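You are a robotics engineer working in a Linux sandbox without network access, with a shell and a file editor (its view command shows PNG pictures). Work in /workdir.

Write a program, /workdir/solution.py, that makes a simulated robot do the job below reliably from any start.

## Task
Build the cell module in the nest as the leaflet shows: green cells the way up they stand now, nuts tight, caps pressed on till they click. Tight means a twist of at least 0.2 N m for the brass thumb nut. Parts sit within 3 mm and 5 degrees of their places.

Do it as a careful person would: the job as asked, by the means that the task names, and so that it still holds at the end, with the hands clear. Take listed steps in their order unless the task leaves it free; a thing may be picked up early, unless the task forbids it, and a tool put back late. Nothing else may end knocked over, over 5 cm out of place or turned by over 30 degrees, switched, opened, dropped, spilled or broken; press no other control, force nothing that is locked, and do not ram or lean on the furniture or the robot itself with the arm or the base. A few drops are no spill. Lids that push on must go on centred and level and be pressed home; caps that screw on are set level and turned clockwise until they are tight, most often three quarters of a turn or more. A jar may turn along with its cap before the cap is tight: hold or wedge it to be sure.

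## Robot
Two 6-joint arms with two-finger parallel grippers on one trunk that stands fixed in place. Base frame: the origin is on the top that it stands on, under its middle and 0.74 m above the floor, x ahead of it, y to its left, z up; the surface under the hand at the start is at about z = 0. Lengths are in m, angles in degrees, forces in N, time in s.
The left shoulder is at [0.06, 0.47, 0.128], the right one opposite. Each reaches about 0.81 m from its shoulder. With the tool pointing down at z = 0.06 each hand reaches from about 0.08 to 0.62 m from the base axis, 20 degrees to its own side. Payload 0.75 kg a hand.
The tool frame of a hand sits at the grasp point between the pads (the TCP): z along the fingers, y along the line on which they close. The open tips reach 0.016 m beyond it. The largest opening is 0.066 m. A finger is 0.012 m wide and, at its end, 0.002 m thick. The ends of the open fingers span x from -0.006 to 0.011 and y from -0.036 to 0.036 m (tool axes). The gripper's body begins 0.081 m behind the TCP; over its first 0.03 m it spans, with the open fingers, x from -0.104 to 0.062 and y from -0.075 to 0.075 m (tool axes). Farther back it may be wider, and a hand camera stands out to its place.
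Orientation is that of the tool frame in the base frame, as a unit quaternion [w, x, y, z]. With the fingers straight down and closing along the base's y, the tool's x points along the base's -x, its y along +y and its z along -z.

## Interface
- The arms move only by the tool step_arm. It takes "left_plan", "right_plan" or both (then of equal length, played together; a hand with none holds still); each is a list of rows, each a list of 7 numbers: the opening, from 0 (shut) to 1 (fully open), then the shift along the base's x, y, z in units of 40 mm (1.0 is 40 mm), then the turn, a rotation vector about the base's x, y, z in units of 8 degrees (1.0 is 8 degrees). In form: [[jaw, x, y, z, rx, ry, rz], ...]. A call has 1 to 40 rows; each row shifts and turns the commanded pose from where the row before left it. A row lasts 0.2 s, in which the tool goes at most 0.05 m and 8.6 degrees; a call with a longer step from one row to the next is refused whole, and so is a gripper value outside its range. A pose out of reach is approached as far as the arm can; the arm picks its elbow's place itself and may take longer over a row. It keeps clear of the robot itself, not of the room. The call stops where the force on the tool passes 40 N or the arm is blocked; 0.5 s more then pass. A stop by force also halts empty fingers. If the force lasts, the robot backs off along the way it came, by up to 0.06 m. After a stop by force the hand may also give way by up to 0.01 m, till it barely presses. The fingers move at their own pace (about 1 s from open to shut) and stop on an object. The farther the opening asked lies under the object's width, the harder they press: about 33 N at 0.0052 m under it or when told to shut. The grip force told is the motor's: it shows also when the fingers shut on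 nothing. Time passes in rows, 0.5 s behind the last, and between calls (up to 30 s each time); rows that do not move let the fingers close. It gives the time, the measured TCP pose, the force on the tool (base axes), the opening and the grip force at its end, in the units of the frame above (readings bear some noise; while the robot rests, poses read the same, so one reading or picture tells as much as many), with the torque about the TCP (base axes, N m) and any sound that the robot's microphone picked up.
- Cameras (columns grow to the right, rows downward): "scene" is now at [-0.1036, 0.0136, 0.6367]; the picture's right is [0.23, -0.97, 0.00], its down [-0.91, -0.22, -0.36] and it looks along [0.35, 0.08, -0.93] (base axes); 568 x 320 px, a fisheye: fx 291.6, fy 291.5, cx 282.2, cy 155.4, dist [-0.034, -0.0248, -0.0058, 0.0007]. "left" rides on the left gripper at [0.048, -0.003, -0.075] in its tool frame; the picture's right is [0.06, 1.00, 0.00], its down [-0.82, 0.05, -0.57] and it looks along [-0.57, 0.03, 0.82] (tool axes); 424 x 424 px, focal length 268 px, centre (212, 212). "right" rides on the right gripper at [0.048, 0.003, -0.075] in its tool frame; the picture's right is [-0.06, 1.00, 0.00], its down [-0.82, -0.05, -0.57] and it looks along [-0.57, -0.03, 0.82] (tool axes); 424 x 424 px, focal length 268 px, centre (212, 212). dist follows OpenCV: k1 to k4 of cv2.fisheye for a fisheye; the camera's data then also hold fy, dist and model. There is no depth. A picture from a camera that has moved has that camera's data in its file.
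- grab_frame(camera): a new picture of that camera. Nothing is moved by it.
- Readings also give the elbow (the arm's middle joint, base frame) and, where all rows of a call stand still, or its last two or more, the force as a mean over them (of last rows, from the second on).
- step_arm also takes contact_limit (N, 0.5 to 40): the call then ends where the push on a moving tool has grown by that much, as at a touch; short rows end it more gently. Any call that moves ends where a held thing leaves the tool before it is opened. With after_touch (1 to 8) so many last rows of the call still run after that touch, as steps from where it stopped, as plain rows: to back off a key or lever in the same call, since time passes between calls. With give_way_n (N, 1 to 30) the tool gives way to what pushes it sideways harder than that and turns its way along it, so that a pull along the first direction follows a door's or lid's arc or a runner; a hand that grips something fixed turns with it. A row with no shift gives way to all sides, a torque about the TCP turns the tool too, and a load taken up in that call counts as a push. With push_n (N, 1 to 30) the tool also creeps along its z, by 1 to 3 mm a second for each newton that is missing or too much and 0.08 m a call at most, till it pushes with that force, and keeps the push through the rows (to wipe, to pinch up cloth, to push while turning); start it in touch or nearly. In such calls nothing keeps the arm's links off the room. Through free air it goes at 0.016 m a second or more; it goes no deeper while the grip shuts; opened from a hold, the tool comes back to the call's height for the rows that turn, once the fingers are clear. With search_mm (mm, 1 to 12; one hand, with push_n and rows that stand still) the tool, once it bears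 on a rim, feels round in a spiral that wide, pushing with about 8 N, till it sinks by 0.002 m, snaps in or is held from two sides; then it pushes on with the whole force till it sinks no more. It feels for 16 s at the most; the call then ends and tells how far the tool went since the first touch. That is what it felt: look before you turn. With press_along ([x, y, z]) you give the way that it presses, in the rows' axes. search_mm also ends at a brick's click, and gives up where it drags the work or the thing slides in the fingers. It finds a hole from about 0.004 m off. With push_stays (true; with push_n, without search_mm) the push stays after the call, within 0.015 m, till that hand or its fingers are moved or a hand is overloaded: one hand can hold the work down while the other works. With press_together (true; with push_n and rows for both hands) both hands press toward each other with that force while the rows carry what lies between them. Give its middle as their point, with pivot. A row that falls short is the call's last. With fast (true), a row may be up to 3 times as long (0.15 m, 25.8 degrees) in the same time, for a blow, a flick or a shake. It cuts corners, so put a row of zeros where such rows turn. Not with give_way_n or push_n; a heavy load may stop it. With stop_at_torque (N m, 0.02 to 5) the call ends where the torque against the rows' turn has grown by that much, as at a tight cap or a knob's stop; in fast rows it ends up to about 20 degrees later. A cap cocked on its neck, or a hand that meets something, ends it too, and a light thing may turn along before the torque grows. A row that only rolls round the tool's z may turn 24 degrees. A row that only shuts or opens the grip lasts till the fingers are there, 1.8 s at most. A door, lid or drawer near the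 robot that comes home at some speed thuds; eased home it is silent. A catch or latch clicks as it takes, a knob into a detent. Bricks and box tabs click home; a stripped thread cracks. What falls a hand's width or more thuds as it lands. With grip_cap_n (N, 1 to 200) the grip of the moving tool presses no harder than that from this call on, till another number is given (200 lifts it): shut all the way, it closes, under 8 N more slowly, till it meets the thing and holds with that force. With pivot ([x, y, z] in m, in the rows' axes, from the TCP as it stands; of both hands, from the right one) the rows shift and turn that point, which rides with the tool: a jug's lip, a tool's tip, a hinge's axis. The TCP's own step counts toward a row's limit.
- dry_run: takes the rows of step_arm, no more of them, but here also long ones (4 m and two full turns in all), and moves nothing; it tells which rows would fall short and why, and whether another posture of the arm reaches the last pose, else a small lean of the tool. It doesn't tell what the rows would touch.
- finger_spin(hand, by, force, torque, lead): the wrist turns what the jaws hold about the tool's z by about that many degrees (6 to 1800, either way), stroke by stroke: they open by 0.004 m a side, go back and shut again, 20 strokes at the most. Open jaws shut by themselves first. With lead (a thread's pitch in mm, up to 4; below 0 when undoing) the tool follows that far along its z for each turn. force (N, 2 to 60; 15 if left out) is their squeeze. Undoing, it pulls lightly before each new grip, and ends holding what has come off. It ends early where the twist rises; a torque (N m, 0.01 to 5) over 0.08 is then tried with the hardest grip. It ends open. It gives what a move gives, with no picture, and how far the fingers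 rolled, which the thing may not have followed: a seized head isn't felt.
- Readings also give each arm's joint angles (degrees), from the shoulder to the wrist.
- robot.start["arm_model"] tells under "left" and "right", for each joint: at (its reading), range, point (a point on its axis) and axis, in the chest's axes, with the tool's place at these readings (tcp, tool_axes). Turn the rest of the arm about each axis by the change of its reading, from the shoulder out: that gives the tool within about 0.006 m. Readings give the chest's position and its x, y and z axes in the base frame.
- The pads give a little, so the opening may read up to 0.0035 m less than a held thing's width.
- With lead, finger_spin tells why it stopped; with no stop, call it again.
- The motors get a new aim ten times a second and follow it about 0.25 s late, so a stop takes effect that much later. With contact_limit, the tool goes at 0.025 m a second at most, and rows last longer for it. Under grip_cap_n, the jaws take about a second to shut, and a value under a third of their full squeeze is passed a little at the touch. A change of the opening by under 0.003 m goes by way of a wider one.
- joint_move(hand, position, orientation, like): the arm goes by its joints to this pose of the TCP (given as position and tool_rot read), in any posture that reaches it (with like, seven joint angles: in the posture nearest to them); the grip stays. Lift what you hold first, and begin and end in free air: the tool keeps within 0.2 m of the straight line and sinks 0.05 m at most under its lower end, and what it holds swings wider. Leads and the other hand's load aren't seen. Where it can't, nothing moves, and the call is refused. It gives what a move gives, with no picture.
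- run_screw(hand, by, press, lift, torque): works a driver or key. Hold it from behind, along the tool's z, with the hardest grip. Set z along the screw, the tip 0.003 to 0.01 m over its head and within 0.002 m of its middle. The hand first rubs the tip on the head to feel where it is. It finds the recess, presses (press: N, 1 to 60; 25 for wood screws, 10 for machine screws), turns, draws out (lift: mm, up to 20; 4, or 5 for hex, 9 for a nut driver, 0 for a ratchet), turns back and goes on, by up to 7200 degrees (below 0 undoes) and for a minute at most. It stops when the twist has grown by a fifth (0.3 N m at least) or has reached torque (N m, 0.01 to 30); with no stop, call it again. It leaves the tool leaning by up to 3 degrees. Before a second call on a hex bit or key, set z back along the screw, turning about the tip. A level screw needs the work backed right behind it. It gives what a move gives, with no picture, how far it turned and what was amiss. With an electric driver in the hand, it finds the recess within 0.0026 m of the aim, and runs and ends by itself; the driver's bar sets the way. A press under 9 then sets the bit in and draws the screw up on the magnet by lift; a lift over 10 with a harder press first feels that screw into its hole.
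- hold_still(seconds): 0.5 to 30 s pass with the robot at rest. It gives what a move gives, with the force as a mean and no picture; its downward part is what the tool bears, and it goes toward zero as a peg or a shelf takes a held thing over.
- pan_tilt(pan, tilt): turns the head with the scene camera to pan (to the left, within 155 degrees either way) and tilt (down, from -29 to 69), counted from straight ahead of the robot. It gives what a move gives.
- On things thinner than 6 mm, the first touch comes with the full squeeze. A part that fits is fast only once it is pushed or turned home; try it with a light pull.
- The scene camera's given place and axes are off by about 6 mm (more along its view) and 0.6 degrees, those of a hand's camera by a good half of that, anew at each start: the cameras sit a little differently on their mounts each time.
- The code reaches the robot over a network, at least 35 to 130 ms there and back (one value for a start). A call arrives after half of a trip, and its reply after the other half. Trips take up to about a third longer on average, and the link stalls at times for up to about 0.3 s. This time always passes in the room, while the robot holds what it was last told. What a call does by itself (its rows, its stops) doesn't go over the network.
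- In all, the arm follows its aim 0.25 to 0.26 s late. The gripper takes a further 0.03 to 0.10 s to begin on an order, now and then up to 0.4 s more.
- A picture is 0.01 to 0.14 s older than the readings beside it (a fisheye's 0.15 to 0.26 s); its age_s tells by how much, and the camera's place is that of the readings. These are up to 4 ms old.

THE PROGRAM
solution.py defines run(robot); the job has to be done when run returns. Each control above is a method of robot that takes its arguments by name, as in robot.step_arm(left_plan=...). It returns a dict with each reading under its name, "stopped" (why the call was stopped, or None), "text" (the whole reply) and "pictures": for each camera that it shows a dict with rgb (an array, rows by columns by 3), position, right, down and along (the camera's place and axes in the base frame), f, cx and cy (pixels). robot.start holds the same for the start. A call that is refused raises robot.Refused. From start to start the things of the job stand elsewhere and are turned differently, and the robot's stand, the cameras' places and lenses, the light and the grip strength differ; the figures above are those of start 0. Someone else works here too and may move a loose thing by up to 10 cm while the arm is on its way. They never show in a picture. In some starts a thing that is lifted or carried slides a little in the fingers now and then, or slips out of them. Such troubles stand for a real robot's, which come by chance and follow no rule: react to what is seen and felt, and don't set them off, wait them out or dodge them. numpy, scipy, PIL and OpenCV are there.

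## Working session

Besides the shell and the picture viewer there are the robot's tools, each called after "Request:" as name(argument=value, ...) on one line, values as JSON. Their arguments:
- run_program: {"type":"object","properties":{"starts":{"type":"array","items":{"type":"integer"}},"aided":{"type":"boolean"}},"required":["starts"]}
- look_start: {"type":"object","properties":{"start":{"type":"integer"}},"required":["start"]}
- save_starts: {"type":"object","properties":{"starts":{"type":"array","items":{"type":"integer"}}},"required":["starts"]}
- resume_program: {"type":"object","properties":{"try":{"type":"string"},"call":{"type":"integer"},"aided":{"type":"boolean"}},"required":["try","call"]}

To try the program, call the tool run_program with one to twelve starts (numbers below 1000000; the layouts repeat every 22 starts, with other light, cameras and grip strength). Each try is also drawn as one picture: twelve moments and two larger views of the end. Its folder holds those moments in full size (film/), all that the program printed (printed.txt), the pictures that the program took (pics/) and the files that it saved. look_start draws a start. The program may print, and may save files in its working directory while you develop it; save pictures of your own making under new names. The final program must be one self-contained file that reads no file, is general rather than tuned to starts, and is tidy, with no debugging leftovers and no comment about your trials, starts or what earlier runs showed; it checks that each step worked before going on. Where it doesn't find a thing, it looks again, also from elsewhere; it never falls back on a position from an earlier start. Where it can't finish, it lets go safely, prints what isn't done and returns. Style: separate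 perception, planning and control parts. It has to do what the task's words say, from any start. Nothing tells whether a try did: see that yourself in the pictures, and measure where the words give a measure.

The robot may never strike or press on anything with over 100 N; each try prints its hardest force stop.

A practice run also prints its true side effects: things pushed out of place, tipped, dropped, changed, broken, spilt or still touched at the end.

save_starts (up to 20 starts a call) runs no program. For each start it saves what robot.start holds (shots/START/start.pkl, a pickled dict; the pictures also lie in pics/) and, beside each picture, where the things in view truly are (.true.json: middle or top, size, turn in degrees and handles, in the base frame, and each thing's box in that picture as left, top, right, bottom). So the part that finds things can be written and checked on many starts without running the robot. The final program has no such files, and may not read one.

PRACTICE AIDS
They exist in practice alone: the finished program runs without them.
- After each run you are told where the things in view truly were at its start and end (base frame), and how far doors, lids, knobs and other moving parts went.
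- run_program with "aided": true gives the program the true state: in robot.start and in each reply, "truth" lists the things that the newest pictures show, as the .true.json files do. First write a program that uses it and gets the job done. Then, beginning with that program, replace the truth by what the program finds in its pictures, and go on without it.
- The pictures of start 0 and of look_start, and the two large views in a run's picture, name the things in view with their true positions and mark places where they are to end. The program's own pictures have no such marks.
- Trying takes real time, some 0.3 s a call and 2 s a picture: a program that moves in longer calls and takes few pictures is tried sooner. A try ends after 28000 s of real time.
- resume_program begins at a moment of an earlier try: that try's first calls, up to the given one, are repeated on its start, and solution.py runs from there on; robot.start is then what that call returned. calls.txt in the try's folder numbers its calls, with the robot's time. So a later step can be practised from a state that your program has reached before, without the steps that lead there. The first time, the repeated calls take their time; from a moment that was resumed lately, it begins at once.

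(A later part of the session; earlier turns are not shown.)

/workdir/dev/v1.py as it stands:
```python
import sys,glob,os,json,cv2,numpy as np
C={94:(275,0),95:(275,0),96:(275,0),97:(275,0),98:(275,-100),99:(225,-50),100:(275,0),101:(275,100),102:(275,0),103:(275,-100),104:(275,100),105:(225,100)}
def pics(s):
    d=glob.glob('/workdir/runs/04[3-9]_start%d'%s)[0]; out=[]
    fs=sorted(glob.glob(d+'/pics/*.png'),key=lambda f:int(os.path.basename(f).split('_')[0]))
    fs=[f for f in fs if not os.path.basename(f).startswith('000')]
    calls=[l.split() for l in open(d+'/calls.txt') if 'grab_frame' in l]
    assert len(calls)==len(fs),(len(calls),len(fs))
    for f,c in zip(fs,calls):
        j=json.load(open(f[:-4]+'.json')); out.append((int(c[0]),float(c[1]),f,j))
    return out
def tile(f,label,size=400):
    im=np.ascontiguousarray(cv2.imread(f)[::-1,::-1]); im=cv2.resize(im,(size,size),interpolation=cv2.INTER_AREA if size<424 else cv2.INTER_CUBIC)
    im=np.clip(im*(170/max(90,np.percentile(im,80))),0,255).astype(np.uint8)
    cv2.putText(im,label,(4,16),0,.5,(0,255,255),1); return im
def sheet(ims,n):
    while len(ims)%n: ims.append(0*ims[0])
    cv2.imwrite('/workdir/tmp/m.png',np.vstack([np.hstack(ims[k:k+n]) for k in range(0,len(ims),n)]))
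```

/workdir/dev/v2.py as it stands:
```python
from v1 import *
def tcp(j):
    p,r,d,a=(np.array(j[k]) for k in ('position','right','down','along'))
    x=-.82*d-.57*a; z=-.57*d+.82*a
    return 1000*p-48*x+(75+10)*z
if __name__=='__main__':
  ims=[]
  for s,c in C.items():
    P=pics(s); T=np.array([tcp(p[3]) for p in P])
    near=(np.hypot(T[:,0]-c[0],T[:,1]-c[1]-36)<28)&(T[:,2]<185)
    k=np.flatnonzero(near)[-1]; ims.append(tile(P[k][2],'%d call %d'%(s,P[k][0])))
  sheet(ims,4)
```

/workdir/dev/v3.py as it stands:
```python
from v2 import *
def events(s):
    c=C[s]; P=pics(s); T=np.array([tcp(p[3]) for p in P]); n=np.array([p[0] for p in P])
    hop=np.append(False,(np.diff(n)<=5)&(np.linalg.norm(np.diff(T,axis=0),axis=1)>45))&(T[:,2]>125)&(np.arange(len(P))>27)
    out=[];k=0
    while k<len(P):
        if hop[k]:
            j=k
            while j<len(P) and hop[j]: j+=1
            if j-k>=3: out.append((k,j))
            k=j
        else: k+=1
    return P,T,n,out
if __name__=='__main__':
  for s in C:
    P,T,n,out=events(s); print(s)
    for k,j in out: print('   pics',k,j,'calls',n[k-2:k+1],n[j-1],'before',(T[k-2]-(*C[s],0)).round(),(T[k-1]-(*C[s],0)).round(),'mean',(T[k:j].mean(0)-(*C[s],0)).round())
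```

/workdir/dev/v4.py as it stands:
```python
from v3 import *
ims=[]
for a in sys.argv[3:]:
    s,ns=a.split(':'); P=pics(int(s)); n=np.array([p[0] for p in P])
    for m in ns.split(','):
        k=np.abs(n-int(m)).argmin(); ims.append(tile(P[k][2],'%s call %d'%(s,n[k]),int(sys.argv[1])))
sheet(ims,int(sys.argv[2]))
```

View /workdir/tmp/m.png

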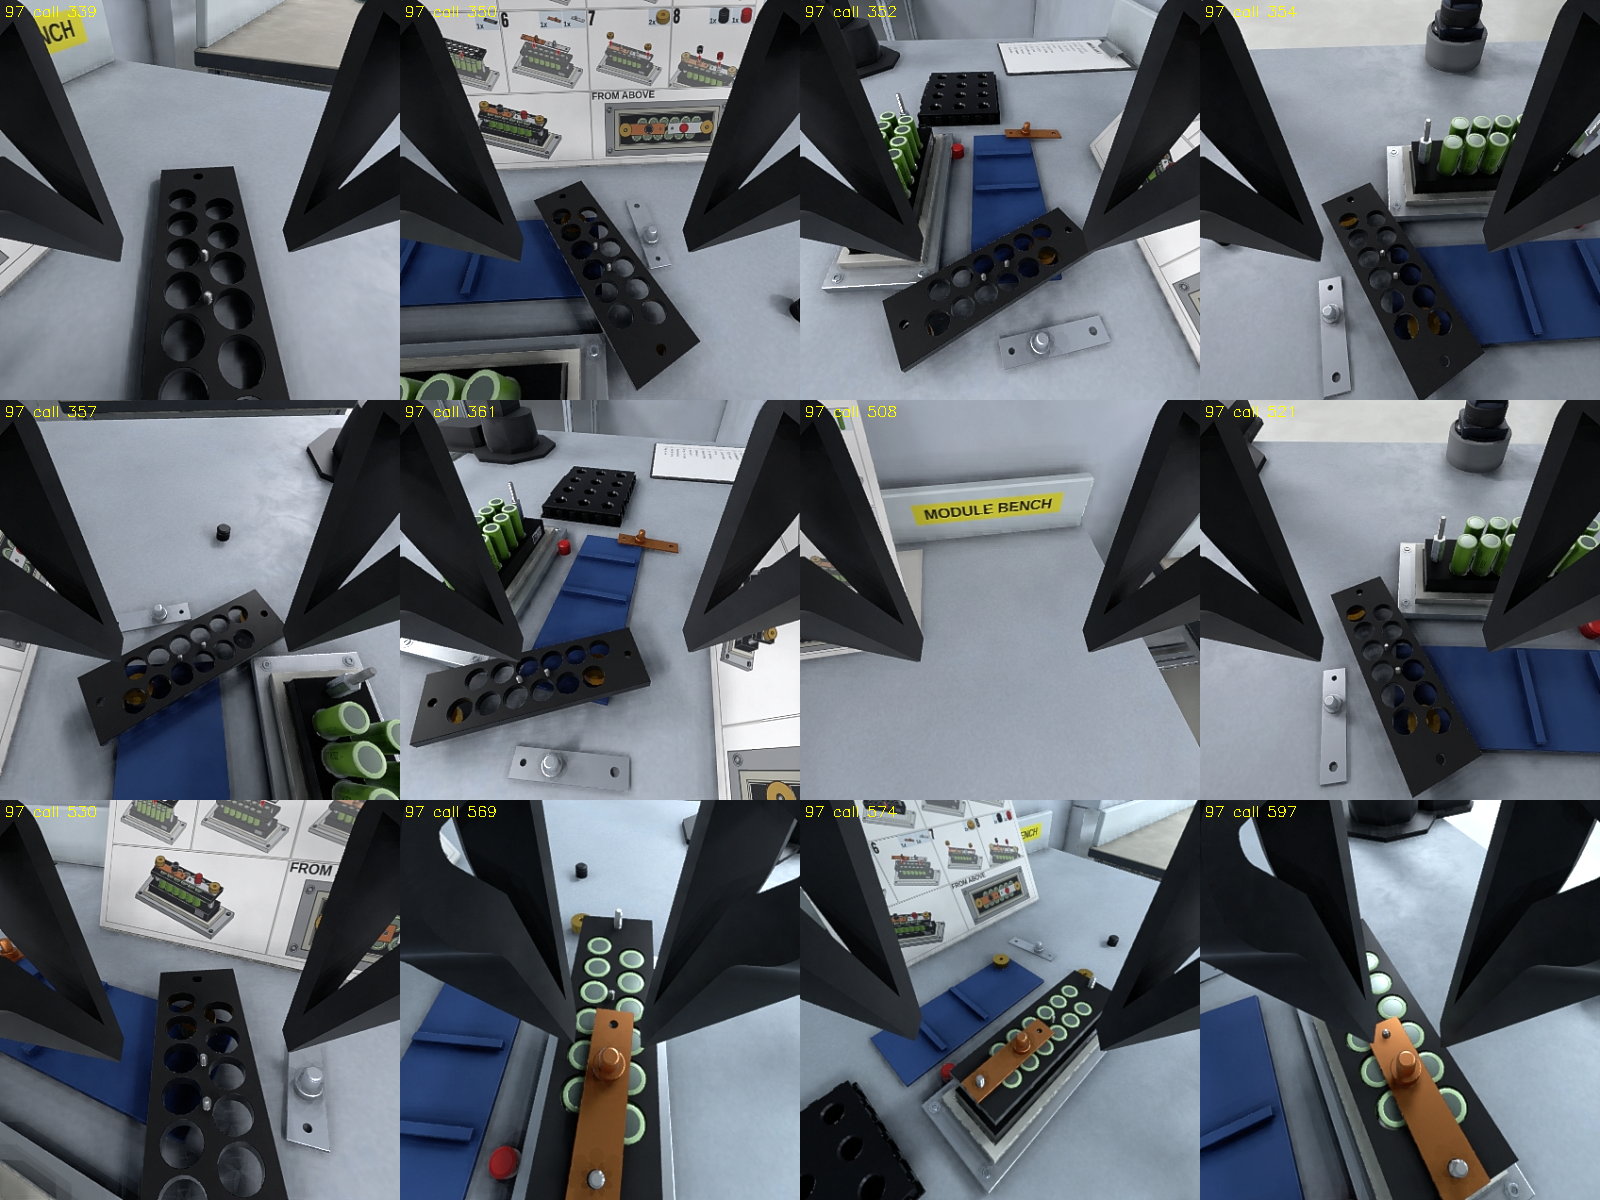

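Request:
run_program(starts=[106,107,108,109,110,111,112,113,114,115], aided=false)

```text
start 106: the program ran to its end; ended at 1103 s after 705 calls; force stops 0; side effects: none; picture: runs/044_start106/film.png
truly, at the start (base frame, m): black cell carrier middle [0.245, -0.17, 0.042], turned -101.0 degrees; green battery cell middle [0.346, 0.478, 0.033], turned -157.0 degrees; green battery cell middle [0.485, 0.152, 0.033], turned -111.0 degrees; green battery cell middle [0.489, 0.212, 0.033], turned 112.0 degrees; green battery cell middle [0.52, 0.382, 0.033], turned -96.0 degrees; green battery cell middle [0.136, 0.311, 0.033], turned 101.0 degrees; green battery cell middle [0.236, 0.463, 0.033], turned 128.0 degrees; green battery cell middle [0.059, 0.271, 0.033], turned -98.0 degrees; green battery cell middle [0.213, 0.197, 0.033], turned -115.0 degrees; green battery cell middle [0.207, 0.269, 0.033], turned -145.0 degrees; green battery cell middle [0.226, 0.512, 0.009], turned 103.0 degrees; green battery cell middle [0.351, 0.216, 0.009], turned 178.0 degrees; green battery cell middle [0.377, 0.292, 0.038], turned -9.0 degrees; black top plate middle [0.349, -0.185, 0.009], turned -93.0 degrees; aluminium busbar middle [0.453, 0.322, 0.011], turned -112.0 degrees; copper busbar middle [0.43, 0.007, 0.017], turned -73.0 degrees
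truly, at the end (base frame, m): black cell carrier middle [0.275, 0.1, 0.054], turned 90.0 degrees; green battery cell middle [0.262, 0.094, 0.049], turned -138.0 degrees; green battery cell middle [0.262, 0.117, 0.049], turned 111.0 degrees; green battery cell middle [0.287, 0.105, 0.049], turned -140.0 degrees; green battery cell middle [0.287, 0.039, 0.049], turned 67.0 degrees; green battery cell middle [0.287, 0.062, 0.049], turned -70.0 degrees; green battery cell middle [0.262, 0.072, 0.049], turned -94.0 degrees; green battery cell middle [0.262, 0.05, 0.049], turned -13.0 degrees; green battery cell middle [0.287, 0.083, 0.049], turned -34.0 degrees; black top plate middle [0.274, 0.099, 0.08], turned -90.0 degrees; aluminium busbar middle [0.274, 0.051, 0.092], turned -90.0 degrees; copper busbar middle [0.274, 0.148, 0.092], turned 90.0 degrees; brass thumb nut middle [0.275, 0.016, 0.092], turned 112.0 degrees; red terminal cap middle [0.275, 0.064, 0.099], turned 166.0 degrees; brass thumb nut middle [0.275, 0.184, 0.092], turned 59.0 degrees; black terminal cap middle [0.275, 0.135, 0.099], turned 61.0 degrees
The module is built.

start 107: the program ran to its end; ended at 1177 s after 757 calls; force stops 0; side effects: none; picture: runs/044_start107/film.png
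truly, at the start (base frame, m): black cell carrier middle [0.093, -0.277, 0.042], turned -47.0 degrees; green battery cell middle [0.227, 0.257, 0.033], turned 166.0 degrees; green battery cell middle [0.081, 0.107, 0.033], turned 101.0 degrees; green battery cell middle [0.374, -0.042, 0.033], turned -103.0 degrees; green battery cell middle [0.33, 0.042, 0.033], turned 45.0 degrees; green battery cell middle [0.117, 0.045, 0.033], turned 125.0 degrees; green battery cell middle [0.168, 0.281, 0.033], turned 84.0 degrees; green battery cell middle [0.063, 0.205, 0.033], turned -155.0 degrees; green battery cell middle [0.266, 0.338, 0.033], turned 88.0 degrees; green battery cell middle [0.011, 0.1, 0.033], turned -24.0 degrees; green battery cell middle [0.431, 0.161, 0.033], turned 53.0 degrees; green battery cell middle [0.319, 0.179, 0.033], turned 68.0 degrees; green battery cell middle [0.116, 0.309, 0.033], turned 61.0 degrees; black top plate middle [0.338, -0.424, 0.009], turned 88.0 degrees; aluminium busbar middle [0.339, -0.384, 0.021], turned 152.0 degrees; copper busbar middle [0.267, -0.117, 0.02], turned -173.0 degrees
truly, at the end (base frame, m): black cell carrier middle [0.175, -0.1, 0.054], turned -90.0 degrees; black top plate middle [0.175, -0.101, 0.08], turned -90.0 degrees; aluminium busbar middle [0.174, -0.15, 0.092], turned -91.0 degrees; copper busbar middle [0.175, -0.052, 0.092], turned 90.0 degrees; brass thumb nut middle [0.174, -0.184, 0.092], turned -79.0 degrees; red terminal cap middle [0.175, -0.137, 0.099], turned 139.0 degrees; brass thumb nut middle [0.175, -0.016, 0.092], turned -155.0 degrees; black terminal cap middle [0.175, -0.065, 0.099], turned -85.0 degrees; clipboard middle [0.485, 0.39, 0.009], turned -87.0 degrees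; supply tray middle [0.235, 0.155, 0.011], turned -90.0 degrees; parts board middle [0.288, -0.133, 0.007], turned -85.0 degrees
The module is built.

start 108: the program ran to its end; ended at 1158 s after 743 calls; force stops 0; side effects: none; picture: runs/044_start108/film.png
truly, at the start (base frame, m): black cell carrier middle [0.235, -0.275, 0.042], turned -57.0 degrees; green battery cell middle [0.493, 0.238, 0.033], turned -34.0 degrees; green battery cell middle [0.452, 0.35, 0.033], turned -97.0 degrees; green battery cell middle [0.214, 0.228, 0.033], turned 85.0 degrees; green battery cell middle [0.38, 0.496, 0.033], turned -86.0 degrees; green battery cell middle [0.461, 0.386, 0.033], turned 85.0 degrees; green battery cell middle [0.106, 0.322, 0.033], turned 167.0 degrees; green battery cell middle [0.439, 0.221, 0.033], turned 0.0 degrees; green battery cell middle [0.487, 0.292, 0.033], turned 162.0 degrees; green battery cell middle [0.166, 0.306, 0.033], turned -55.0 degrees; green battery cell middle [0.22, 0.31, 0.033], turned 53.0 degrees; green battery cell middle [0.213, 0.165, 0.033], turned -85.0 degrees; green battery cell middle [0.502, 0.171, 0.033], turned 13.0 degrees; black top plate middle [0.414, -0.342, 0.009], turned 120.0 degrees; aluminium busbar middle [0.389, -0.212, 0.011], turned -134.0 degrees; copper busbar middle [0.459, 0.014, 0.016], turned 19.0 degrees
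truly, at the end (base frame, m): black cell carrier middle [0.275, 0.049, 0.054], turned -90.0 degrees; green battery cell middle [0.287, 0.055, 0.049], turned -85.0 degrees; green battery cell middle [0.263, 0.066, 0.049], turned -142.0 degrees; green battery cell middle [0.262, 0.022, 0.049], turned 69.0 degrees; green battery cell middle [0.288, 0.076, 0.049], turned -142.0 degrees; green battery cell middle [0.263, 0.089, 0.049], turned 37.0 degrees; green battery cell middle [0.263, 0.044, 0.049], turned 152.0 degrees; green battery cell middle [0.288, 0.033, 0.049], turned -30.0 degrees; green battery cell middle [0.288, 0.099, 0.049], turned 130.0 degrees; green battery cell middle [0.287, -0.011, 0.049], turned -68.0 degrees; green battery cell middle [0.263, 0.111, 0.049], turned -65.0 degrees; green battery cell middle [0.287, 0.011, 0.049], turned -70.0 degrees; green battery cell middle [0.262, 0.0, 0.049], turned -17.0 degrees; black top plate middle [0.275, 0.049, 0.08], turned 89.0 degrees; aluminium busbar middle [0.275, 0.001, 0.092], turned -90.0 degrees; copper busbar middle [0.275, 0.098, 0.092], turned 89.0 degrees
The module is built.

start 109: the program ran to its end; ended at 965 s after 640 calls; force stops 0; side effects: none; picture: runs/044_start109/film.png
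truly, at the start (base frame, m): black cell carrier middle [0.225, -0.356, 0.042], turned 99.0 degrees; green battery cell middle [0.386, 0.15, 0.033], turned -95.0 degrees; green battery cell middle [0.287, 0.403, 0.033], turned -106.0 degrees; green battery cell middle [0.185, 0.061, 0.033], turned 33.0 degrees; green battery cell middle [0.098, 0.024, 0.033], turned -76.0 degrees; green battery cell middle [0.221, 0.158, 0.033], turned -117.0 degrees; green battery cell middle [0.226, 0.277, 0.033], turned -16.0 degrees; green battery cell middle [0.212, 0.447, 0.033], turned 150.0 degrees; green battery cell middle [0.466, 0.153, 0.033], turned 73.0 degrees; green battery cell middle [0.488, 0.319, 0.033], turned 179.0 degrees; green battery cell middle [0.143, 0.216, 0.033], turned -120.0 degrees; green battery cell middle [0.383, 0.41, 0.033], turned -147.0 degrees; green battery cell middle [0.223, 0.371, 0.033], turned -178.0 degrees; black top plate middle [0.461, -0.3, 0.009], turned 102.0 degrees; aluminium busbar middle [0.371, -0.217, 0.016], turned -175.0 degrees; copper busbar middle [0.201, -0.057, 0.011], turned -90.0 degrees
truly, at the end (base frame, m): black cell carrier middle [0.275, 0.0, 0.054], turned 90.0 degrees; green battery cell middle [0.263, 0.061, 0.049], turned 103.0 degrees; green battery cell middle [0.263, 0.017, 0.049], turned -30.0 degrees; green battery cell middle [0.287, 0.049, 0.049], turned 111.0 degrees; green battery cell middle [0.287, 0.005, 0.049], turned 56.0 degrees; green battery cell middle [0.263, 0.038, 0.049], turned 143.0 degrees; green battery cell middle [0.288, 0.028, 0.049], turned 148.0 degrees; black top plate middle [0.275, 0.0, 0.08], turned 89.0 degrees; aluminium busbar middle [0.274, -0.049, 0.092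], turned -90.0 degrees; copper busbar middle [0.275, 0.049, 0.092], turned 89.0 degrees; brass thumb nut middle [0.275, -0.084, 0.092], turned 98.0 degrees; red terminal cap middle [0.274, -0.036, 0.099], turned 90.0 degrees; brass thumb nut middle [0.276, 0.084, 0.092], turned 157.0 degrees; black terminal cap middle [0.275, 0.036, 0.099], turned 22.0 degrees; supply tray middle [0.335, 0.255, 0.011], turned -90.0 degrees; clipboard middle [0.585, 0.49, 0.009], turned -87.0 degrees
The module is built.

start 110: the program ran to its end; ended at 1043 s after 660 calls; force stops 0; side effects: none; picture: runs/044_start110/film.png
truly, at the start (base frame, m): black cell carrier middle [0.093, -0.21, 0.042], turned 77.0 degrees; green battery cell middle [0.562, 0.168, 0.033], turned 51.0 degrees; green battery cell middle [0.473, 0.251, 0.033], turned 120.0 degrees; green battery cell middle [0.124, 0.194, 0.033], turned 103.0 degrees; green battery cell middle [0.46, 0.194, 0.033], turned -31.0 degrees; green battery cell middle [0.254, 0.252, 0.033], turned 150.0 degrees; green battery cell middle [0.294, 0.361, 0.033], turned 69.0 degrees; green battery cell middle [0.506, 0.172, 0.033], turned 167.0 degrees; green battery cell middle [0.177, 0.201, 0.033], turned -159.0 degrees; green battery cell middle [0.112, 0.243, 0.033], turned -80.0 degrees; green battery cell middle [0.279, 0.412, 0.033], turned 82.0 degrees; green battery cell middle [0.212, -0.04, 0.033], turned 7.0 degrees; green battery cell middle [0.138, 0.095, 0.033], turned 58.0 degrees; black top plate middle [0.398, -0.355, 0.009], turned 76.0 degrees; aluminium busbar middle [0.341, -0.331, 0.016], turned 6.0 degrees; copper busbar middle [0.387, 0.039, 0.022], turned 94.0 degrees
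truly, at the end (base frame, m): black cell carrier middle [0.275, -0.05, 0.054], turned -90.0 degrees; green battery cell middle [0.288, -0.023, 0.049], turned 92.0 degrees; green battery cell middle [0.264, 0.011, 0.049], turned 11.0 degrees; green battery cell middle [0.263, -0.077, 0.049], turned -78.0 degrees; green battery cell middle [0.263, -0.056, 0.049], turned 117.0 degrees; green battery cell middle [0.263, -0.012, 0.049], turned 37.0 degrees; green battery cell middle [0.262, -0.1, 0.049], turned 168.0 degrees; green battery cell middle [0.263, -0.034, 0.049], turned -84.0 degrees; green battery cell middle [0.288, -0.066, 0.049], turned 39.0 degrees; green battery cell middle [0.288, -0.001, 0.049], turned 20.0 degrees; green battery cell middle [0.287, -0.044, 0.049], turned 60.0 degrees; black top plate middle [0.275, -0.05, 0.08], turned 89.0 degrees; aluminium busbar middle [0.275, -0.099, 0.092], turned -91.0 degrees; copper busbar middle [0.275, -0.001, 0.092], turned 89.0 degrees; brass thumb nut middle [0.275, -0.134, 0.092], turned -122.0 degrees; red terminal cap middle [0.275, -0.086, 0.099], turned 125.0 degrees
The module is built.

start 111: the program ran to its end; ended at 1099 s after 693 calls; force stops 0; side effects: none; picture: runs/044_start111/film.png
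truly, at the start (base frame, m): black cell carrier middle [0.143, -0.121, 0.042], turned 132.0 degrees; green battery cell middle [0.201, 0.065, 0.033], turned -137.0 degrees; green battery cell middle [0.453, 0.21, 0.033], turned 90.0 degrees; green battery cell middle [0.435, 0.281, 0.033], turned 5.0 degrees; green battery cell middle [0.49, 0.178, 0.033], turned -32.0 degrees; green battery cell middle [0.157, 0.144, 0.033], turned 141.0 degrees; green battery cell middle [0.548, 0.218, 0.033], turned -25.0 degrees; green battery cell middle [0.16, 0.053, 0.033], turned -56.0 degrees; green battery cell middle [0.235, 0.168, 0.033], turned 67.0 degrees; green battery cell middle [0.369, 0.143, 0.033], turned 157.0 degrees; green battery cell middle [0.335, 0.404, 0.033], turned 35.0 degrees; green battery cell middle [0.49, 0.221, 0.033], turned -5.0 degrees; green battery cell middle [0.3, 0.36, 0.033], turned -81.0 degrees; black top plate middle [0.342, -0.382, 0.009], turned -52.0 degrees; aluminium busbar middle [0.34, -0.157, 0.017], turned -71.0 degrees; copper busbar middle [0.431, 0.031, 0.025], turned -90.0 degrees
truly, at the end (base frame, m): black cell carrier middle [0.275, 0.0, 0.054], turned 90.0 degrees; green battery cell middle [0.288, 0.005, 0.049], turned -122.0 degrees; green battery cell middle [0.263, -0.005, 0.049], turned 75.0 degrees; green battery cell middle [0.287, -0.039, 0.049], turned -27.0 degrees; green battery cell middle [0.262, -0.05, 0.049], turned -104.0 degrees; green battery cell middle [0.288, -0.061, 0.049], turned -66.0 degrees; green battery cell middle [0.287, -0.017, 0.049], turned -62.0 degrees; green battery cell middle [0.263, 0.017, 0.049], turned -30.0 degrees; green battery cell middle [0.262, -0.028, 0.049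], turned -47.0 degrees; green battery cell middle [0.288, 0.028, 0.049], turned -111.0 degrees; black top plate middle [0.275, -0.001, 0.08], turned 90.0 degrees; aluminium busbar middle [0.275, -0.05, 0.092], turned -90.0 degrees; copper busbar middle [0.275, 0.048, 0.092], turned 90.0 degrees; brass thumb nut middle [0.275, -0.084, 0.092], turned -36.0 degrees; red terminal cap middle [0.275, -0.037, 0.099], turned 85.0 degrees; brass thumb nut middle [0.276, 0.084, 0.092], turned -144.0 degrees
The module is built.

start 112: the program ran to its end; ended at 1076 s after 673 calls; force stops 0; side effects: none; picture: runs/044_start112/film.png
truly, at the start (base frame, m): black cell carrier middle [0.275, -0.401, 0.042], turned 96.0 degrees; green battery cell middle [0.288, 0.084, 0.033], turned -84.0 degrees; green battery cell middle [0.535, 0.188, 0.033], turned 128.0 degrees; green battery cell middle [0.189, 0.144, 0.033], turned -55.0 degrees; green battery cell middle [0.14, -0.095, 0.033], turned 16.0 degrees; green battery cell middle [0.288, 0.358, 0.009], turned 15.0 degrees; green battery cell middle [0.218, 0.303, 0.033], turned -112.0 degrees; green battery cell middle [0.496, 0.052, 0.033], turned -126.0 degrees; green battery cell middle [0.16, 0.095, 0.033], turned 77.0 degrees; green battery cell middle [0.509, 0.279, 0.033], turned -10.0 degrees; green battery cell middle [0.434, 0.221, 0.033], turned -161.0 degrees; green battery cell middle [0.488, -0.05, 0.033], turned 71.0 degrees; green battery cell middle [0.248, 0.351, 0.033], turned -94.0 degrees; black top plate middle [0.426, -0.32, 0.009], turned -71.0 degrees; aluminium busbar middle [0.394, -0.255, 0.021], turned -15.0 degrees; copper busbar middle [0.376, -0.134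, 0.017], turned 46.0 degrees
truly, at the end (base frame, m): black cell carrier middle [0.275, -0.05, 0.054], turned 90.0 degrees; black top plate middle [0.275, -0.049, 0.08], turned -90.0 degrees; aluminium busbar middle [0.275, -0.098, 0.092], turned -90.0 degrees; copper busbar middle [0.275, -0.001, 0.092], turned 90.0 degrees; brass thumb nut middle [0.276, 0.034, 0.092], turned -86.0 degrees; red terminal cap middle [0.275, -0.085, 0.099], turned 46.0 degrees; brass thumb nut middle [0.275, -0.134, 0.092], turned 21.0 degrees; black terminal cap middle [0.275, -0.014, 0.099], turned 72.0 degrees; supply tray middle [0.335, 0.205, 0.011], turned -90.0 degrees; clipboard middle [0.585, 0.44, 0.009], turned -87.0 degrees
The module is built.

start 113: the program ran to its end; ended at 1017 s after 635 calls; force stops 0; side effects: none; picture: runs/044_start113/film.png
truly, at the start (base frame, m): black cell carrier middle [0.312, -0.268, 0.042], turned -87.0 degrees; green battery cell middle [0.143, 0.09, 0.033], turned -117.0 degrees; green battery cell middle [0.456, 0.247, 0.033], turned 112.0 degrees; green battery cell middle [0.113, 0.235, 0.033], turned -32.0 degrees; green battery cell middle [0.161, -0.005, 0.033], turned -54.0 degrees; green battery cell middle [0.152, 0.25, 0.033], turned -168.0 degrees; green battery cell middle [0.21, 0.127, 0.033], turned 86.0 degrees; green battery cell middle [0.335, 0.234, 0.038], turned -37.0 degrees; green battery cell middle [0.433, 0.175, 0.033], turned 6.0 degrees; green battery cell middle [0.185, 0.211, 0.033], turned 96.0 degrees; green battery cell middle [0.365, 0.408, 0.033], turned -129.0 degrees; green battery cell middle [0.225, 0.347, 0.033], turned -153.0 degrees; green battery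 cell middle [0.488, 0.01, 0.033], turned 96.0 degrees; black top plate middle [0.193, -0.173, 0.009], turned 110.0 degrees; aluminium busbar middle [0.344, 0.095, 0.022], turned 74.0 degrees; copper busbar middle [0.388, -0.1, 0.017], turned 84.0 degrees
truly, at the end (base frame, m): black cell carrier middle [0.275, 0.0, 0.054], turned -90.0 degrees; green battery cell middle [0.287, 0.005, 0.049], turned -105.0 degrees; green battery cell middle [0.287, -0.038, 0.049], turned 80.0 degrees; green battery cell middle [0.287, -0.017, 0.049], turned -61.0 degrees; green battery cell middle [0.263, 0.039, 0.049], turned 170.0 degrees; green battery cell middle [0.262, -0.006, 0.049], turned 87.0 degrees; green battery cell middle [0.288, 0.027, 0.049], turned -52.0 degrees; green battery cell middle [0.263, 0.061, 0.049], turned -117.0 degrees; green battery cell middle [0.263, 0.017, 0.049], turned 62.0 degrees; green battery cell middle [0.288, 0.049, 0.049], turned -177.0 degrees; green battery cell middle [0.287, -0.061, 0.049], turned 164.0 degrees; black top plate middle [0.275, 0.0, 0.08], turned 90.0 degrees; aluminium busbar middle [0.275, -0.05, 0.092], turned -91.0 degrees; copper busbar middle [0.275, 0.048, 0.092], turned 89.0 degrees; brass thumb nut middle [0.274, -0.084, 0.092], turned 82.0 degrees; red terminal cap middle [0.275, -0.037, 0.099], turned -124.0 degrees
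The module is built.

start 114: the program ran to its end; ended at 1135 s after 718 calls; force stops 0; side effects: none; picture: runs/044_start114/film.png
truly, at the start (base frame, m): black cell carrier middle [0.206, -0.23, 0.042], turned 1.0 degrees; green battery cell middle [0.34, 0.413, 0.033], turned 32.0 degrees; green battery cell middle [0.453, 0.209, 0.033], turned 100.0 degrees; green battery cell middle [0.448, 0.289, 0.009], turned -91.0 degrees; green battery cell middle [0.389, 0.405, 0.033], turned 24.0 degrees; green battery cell middle [0.12, 0.196, 0.033], turned -83.0 degrees; green battery cell middle [0.483, 0.132, 0.033], turned 11.0 degrees; green battery cell middle [0.194, 0.258, 0.033], turned 134.0 degrees; green battery cell middle [0.381, 0.111, 0.015], turned 1.0 degrees; green battery cell middle [0.514, 0.307, 0.033], turned -51.0 degrees; green battery cell middle [0.22, 0.436, 0.033], turned 116.0 degrees; green battery cell middle [0.156, -0.049, 0.033], turned -162.0 degrees; green battery cell middle [0.499, 0.222, 0.033], turned -75.0 degrees; black top plate middle [0.439, -0.289, 0.009], turned -77.0 degrees; aluminium busbar middle [0.373, -0.063, 0.017], turned -88.0 degrees; copper busbar middle [0.227, 0.139, 0.02], turned 78.0 degrees
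truly, at the end (base frame, m): black cell carrier middle [0.275, 0.0, 0.054], turned 90.0 degrees; green battery cell middle [0.262, -0.006, 0.049], turned -30.0 degrees; green battery cell middle [0.287, 0.027, 0.049], turned 70.0 degrees; green battery cell middle [0.263, -0.028, 0.049], turned 144.0 degrees; green battery cell middle [0.263, 0.016, 0.049], turned -31.0 degrees; green battery cell middle [0.288, 0.049, 0.049], turned -69.0 degrees; green battery cell middle [0.263, 0.06, 0.049], turned 24.0 degrees; green battery cell middle [0.262, -0.05, 0.049], turned -171.0 degrees; green battery cell middle [0.288, 0.005, 0.049], turned -86.0 degrees; green battery cell middle [0.263, 0.038, 0.049], turned 45.0 degrees; black top plate middle [0.275, 0.0, 0.08], turned -91.0 degrees; aluminium busbar middle [0.274, -0.049, 0.092], turned -90.0 degrees; copper busbar middle [0.275, 0.049, 0.092], turned 89.0 degrees; brass thumb nut middle [0.275, -0.084, 0.092], turned 128.0 degrees; red terminal cap middle [0.274, -0.036, 0.099], turned 106.0 degrees; brass thumb nut middle [0.275, 0.084, 0.092], turned 123.0 degrees
The module is built.

start 115: the program ran to its end; ended at 1049 s after 659 calls; force stops 0; side effects: none; picture: runs/044_start115/film.png
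truly, at the start (base frame, m): black cell carrier middle [0.112, -0.245, 0.042], turned -6.0 degrees; green battery cell middle [0.163, -0.067, 0.033], turned -161.0 degrees; green battery cell middle [0.078, 0.093, 0.033], turned -24.0 degrees; green battery cell middle [0.202, 0.383, 0.033], turned 102.0 degrees; green battery cell middle [0.279, 0.339, 0.033], turned -16.0 degrees; green battery cell middle [0.391, 0.19, 0.033], turned 14.0 degrees; green battery cell middle [0.406, 0.104, 0.033], turned -89.0 degrees; green battery cell middle [0.415, 0.264, 0.033], turned 15.0 degrees; green battery cell middle [0.434, 0.166, 0.033], turned 33.0 degrees; green battery cell middle [0.141, 0.34, 0.033], turned 72.0 degrees; green battery cell middle [0.035, 0.288, 0.033], turned -21.0 degrees; green battery cell middle [0.159, 0.086, 0.033], turned 150.0 degrees; green battery cell middle [0.127, 0.135, 0.033], turned 65.0 degrees; black top plate middle [0.278, -0.376, 0.009], turned -86.0 degrees; aluminium busbar middle [0.313, -0.314, 0.018], turned 123.0 degrees; copper busbar middle [0.438, -0.026, 0.011], turned -85.0 degrees
truly, at the end (base frame, m): black cell carrier middle [0.225, -0.05, 0.054], turned 90.0 degrees; green battery cell middle [0.238, -0.023, 0.049], turned -134.0 degrees; green battery cell middle [0.237, -0.045, 0.049], turned -44.0 degrees; green battery cell middle [0.213, -0.012, 0.049], turned 59.0 degrees; green battery cell middle [0.213, -0.034, 0.049], turned -65.0 degrees; green battery cell middle [0.212, -0.056, 0.049], turned -14.0 degrees; green battery cell middle [0.237, -0.089, 0.049], turned -122.0 degrees; green battery cell middle [0.213, 0.01, 0.049], turned -121.0 degrees; green battery cell middle [0.237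, -0.111, 0.049], turned 4.0 degrees; green battery cell middle [0.212, -0.099, 0.049], turned -154.0 degrees; green battery cell middle [0.212, -0.078, 0.049], turned -8.0 degrees; green battery cell middle [0.238, -0.067, 0.049], turned 152.0 degrees; green battery cell middle [0.238, -0.001, 0.049], turned 75.0 degrees; black top plate middle [0.225, -0.051, 0.08], turned -90.0 degrees; aluminium busbar middle [0.225, -0.099, 0.092], turned -91.0 degrees; copper busbar middle [0.226, -0.002, 0.092], turned 90.0 degrees
The module is built.
```

```bash
cd /workdir/dev; cat >> v1.py <<'E'
C0=C
C={106:(275,100),107:(175,-100),108:(275,50),109:(275,0),110:(275,-50),111:(275,0),112:(275,-50),113:(275,0),114:(275,0),115:(225,-50)}
E
python - <<'E'
from v3 import *
ims=[]
for s,c in C.items():
    P=pics(s); T=np.array([tcp(p[3]) for p in P])
    near=(np.hypot(T[:,0]-c[0],T[:,1]-c[1]-36)<28)&(T[:,2]<185)
    k=np.flatnonzero(near)[-1]; ims+=[tile(P[k][2],'%d call %d'%(s,P[k][0]),380),tile(P[-1][2],'%d last'%s,380)]
sheet(ims,4)
E
python v3.py
```

```text
106
   pics 86 90 calls [306 308 310] 317 before [-14. -13. 128.] [-10. 426.  53.] mean [-53. 411. 156.]
   pics 119 124 calls [432 440 444] 453 before [ -1.  25. 127.] [-2. 25. 99.] mean [  1.  42. 200.]
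   pics 129 133 calls [470 473 475] 482 before [ -2. -45.  97.] [ -3. -45. 140.] mean [-15. -50. 216.]
107
   pics 72 75 calls [260 270 272] 277 before [-74. 410. 109.] [-132.  416.  154.] mean [-59. 405. 157.]
   pics 107 111 calls [402 404 406] 413 before [-102.  241.   55.] [ 164. -322.   55.] mean [ 164. -326.  153.]
   pics 121 125 calls [450 453 456] 464 before [ 1. 45. 94.] [ -0.  44. 132.] mean [ -1.  53. 212.]
   pics 127 130 calls [466 479 482] 486 before [-102.  235.   61.] [-86. 168. 157.] mean [-111.  240.  156.]
   pics 135 139 calls [502 505 507] 514 before [ -2. -36.  94.] [ -2. -36. 136.] mean [  0. -42. 211.]
108
   pics 34 37 calls [106 116 118] 123 before [108. 449. 102.] [ 49. 449. 154.] mean [121. 439. 154.]
   pics 100 103 calls [363 374 376] 381 before [ 140. -387.   55.] [ 106. -286.  154.] mean [ 156. -245.  155.]
   pics 155 158 calls [592 603 605] 609 before [ 71. 104.  58.] [119.  85. 151.] mean [ 52. 110. 152.]
109
   pics 102 106 calls [378 381 383] 390 before [ 0. 29. 96.] [ -1.  29. 137.] mean [ -3.  52. 213.]
   pics 111 115 calls [405 409 412] 419 before [ -0. -39. 100.] [ -0. -39. 140.] mean [-11. -62. 216.]
110
   pics 114 118 calls [431 434 436] 443 before [ -4. -44. 102.] [ -5. -46. 138.] mean [ -9. -58. 220.]
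111
   pics 95 98 calls [338 350 352] 356 before [212. 183. 104.] [108.  81. 153.] mean [154. 127. 155.]
   pics 115 119 calls [417 420 422] 429 before [  2.  34. 100.] [  2.  34. 140.] mean [-11.  55. 217.]
   pics 124 128 calls [445 449 452] 459 before [  1. -29. 103.] [  2. -29. 144.] mean [-12. -52. 218.]
112
   pics 122 126 calls [456 459 461] 469 before [  1. -31. 102.] [  3. -33. 139.] mean [ -4. -46. 219.]
113
   pics 74 77 calls [258 269 271] 276 before [-165.  233.  108.] [-218.  236.  156.] mean [-152.  233.  156.]
   pics 109 113 calls [397 400 403] 410 before [ -3.  43. 103.] [ -4.  41. 140.] mean [-13.  49. 216.]
   pics 118 122 calls [426 430 432] 439 before [ -6. -40. 104.] [ -7. -40. 141.] mean [ -8. -53. 215.]
114
   pics 124 128 calls [460 464 467] 474 before [  1. -42.  97.] [  0. -42. 135.] mean [-11. -64. 216.]
115
   pics 104 109 calls [382 386 390] 400 before [  0.  38. 122.] [ 1. 38. 97.] mean [ -0.  35. 201.]
   pics 114 118 calls [415 418 420] 427 before [  2. -35.  98.] [  2. -35. 136.] mean [ -4. -54. 214.]
```

View /workdir/tmp/m.png

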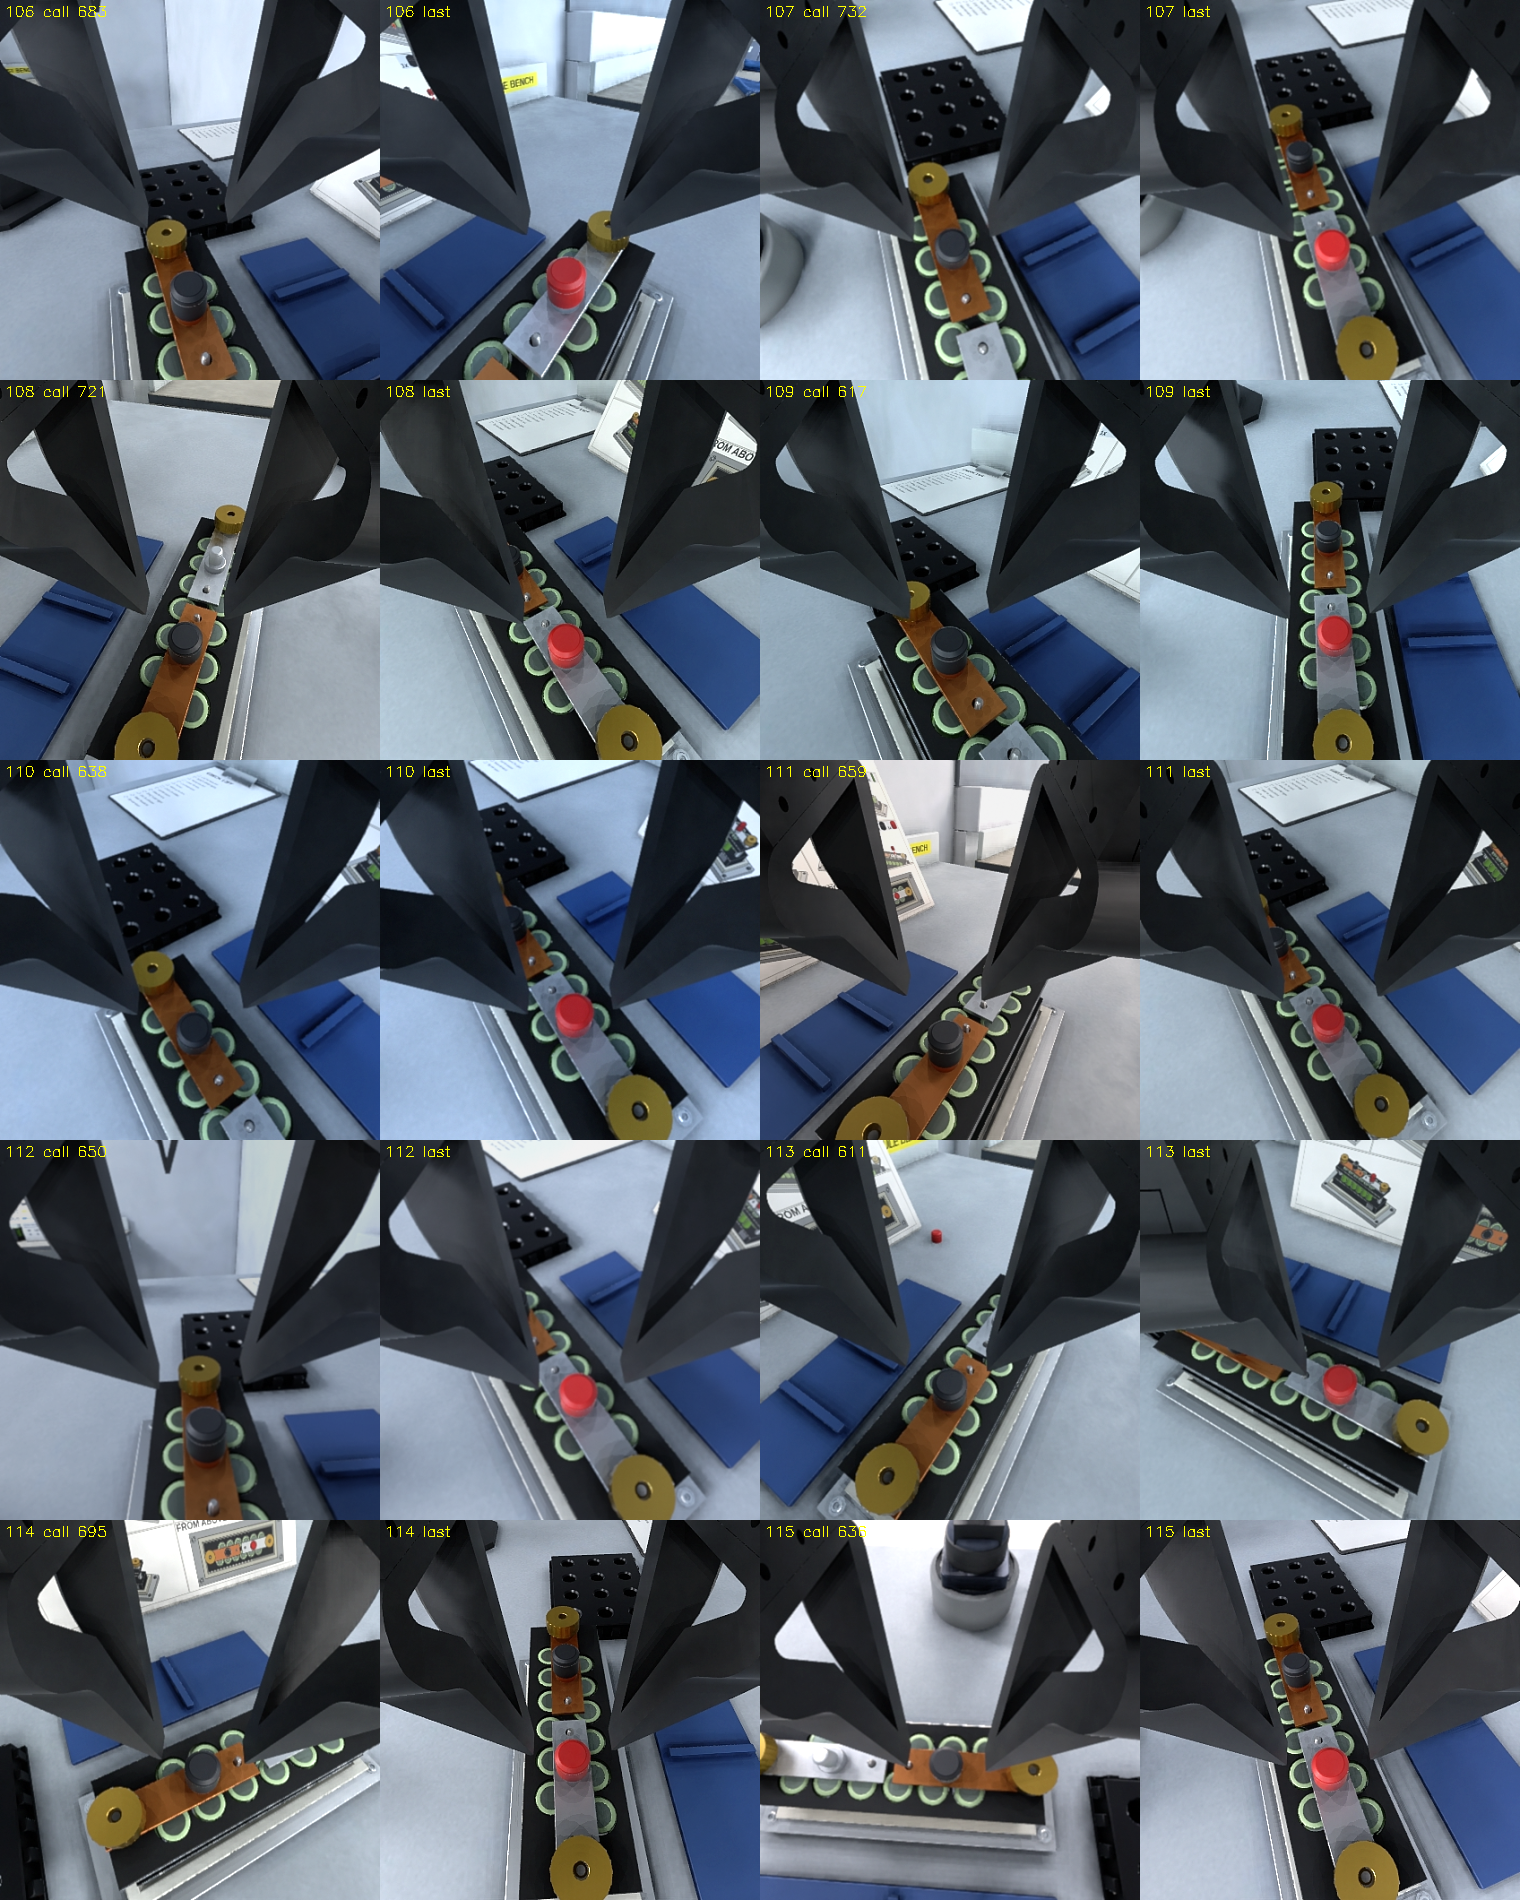

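```bash
cd /workdir; md5sum solution.py; wc -l solution.py; python -m py_compile solution.py && echo compiled; grep -n -i -E "open\(|imread|imwrite|np\.load|np\.save|pickle|truth" solution.py | head; cd dev; python v4.py 270 6 107:260,272,466,482 108:106,118,363,376,592,605 111:338,352 113:258,271 106:308,310 107:404,406; ls -la /workdir/tmp/m.png
```

```text
9d22bac251775c2f7a6533fe06967c78  solution.py
2635 solution.py
compiled
-rw-r--r-- 1 agent agent 1805314 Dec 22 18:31 /workdir/tmp/m.png
```

View /workdir/tmp/m.png

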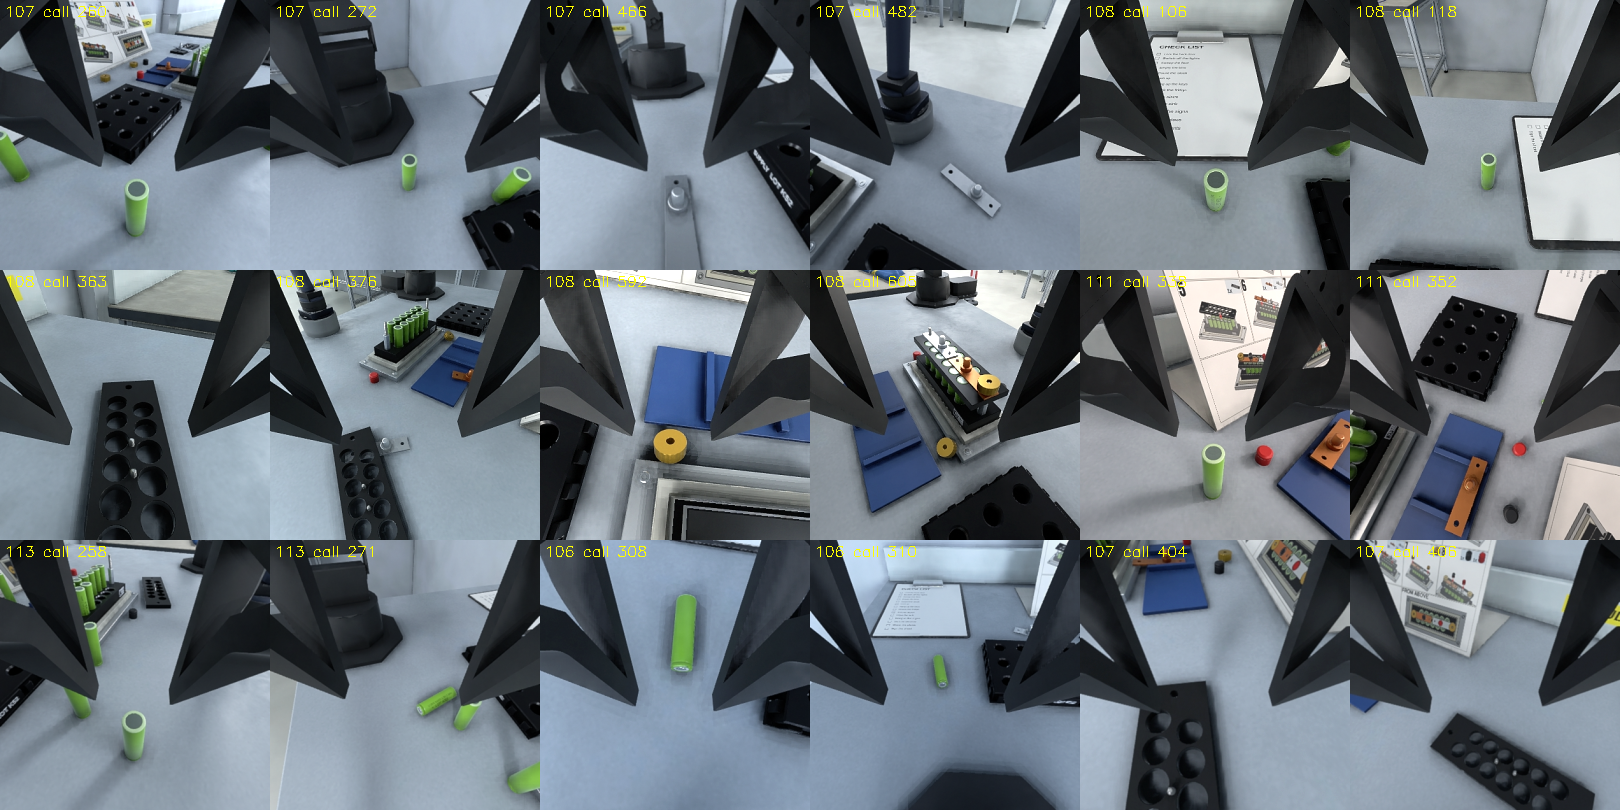

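```bash
cd /workdir; cat dev/v4.py; ls; ls -d */044* 2>/dev/null; ls -d */043* 2>/dev/null
```

```text
from v3 import *
ims=[]
for a in sys.argv[3:]:
    s,ns=a.split(':'); P=pics(int(s)); n=np.array([p[0] for p in P])
    for m in ns.split(','):
        k=np.abs(n-int(m)).argmin(); ims.append(tile(P[k][2],'%s call %d'%(s,n[k]),int(sys.argv[1])))
sheet(ims,int(sys.argv[2]))
__pycache__
bak
build.py
dev
pics
runs
shots
solution.py
src
start0
tmp
runs/044_start106
runs/044_start107
runs/044_start108
runs/044_start109
runs/044_start110
runs/044_start111
runs/044_start112
runs/044_start113
runs/044_start114
runs/044_start115
runs/043_start100
runs/043_start101
runs/043_start102
runs/043_start103
runs/043_start104
runs/043_start105
runs/043_start94
runs/043_start95
runs/043_start96
runs/043_start97
runs/043_start98
runs/043_start99
```

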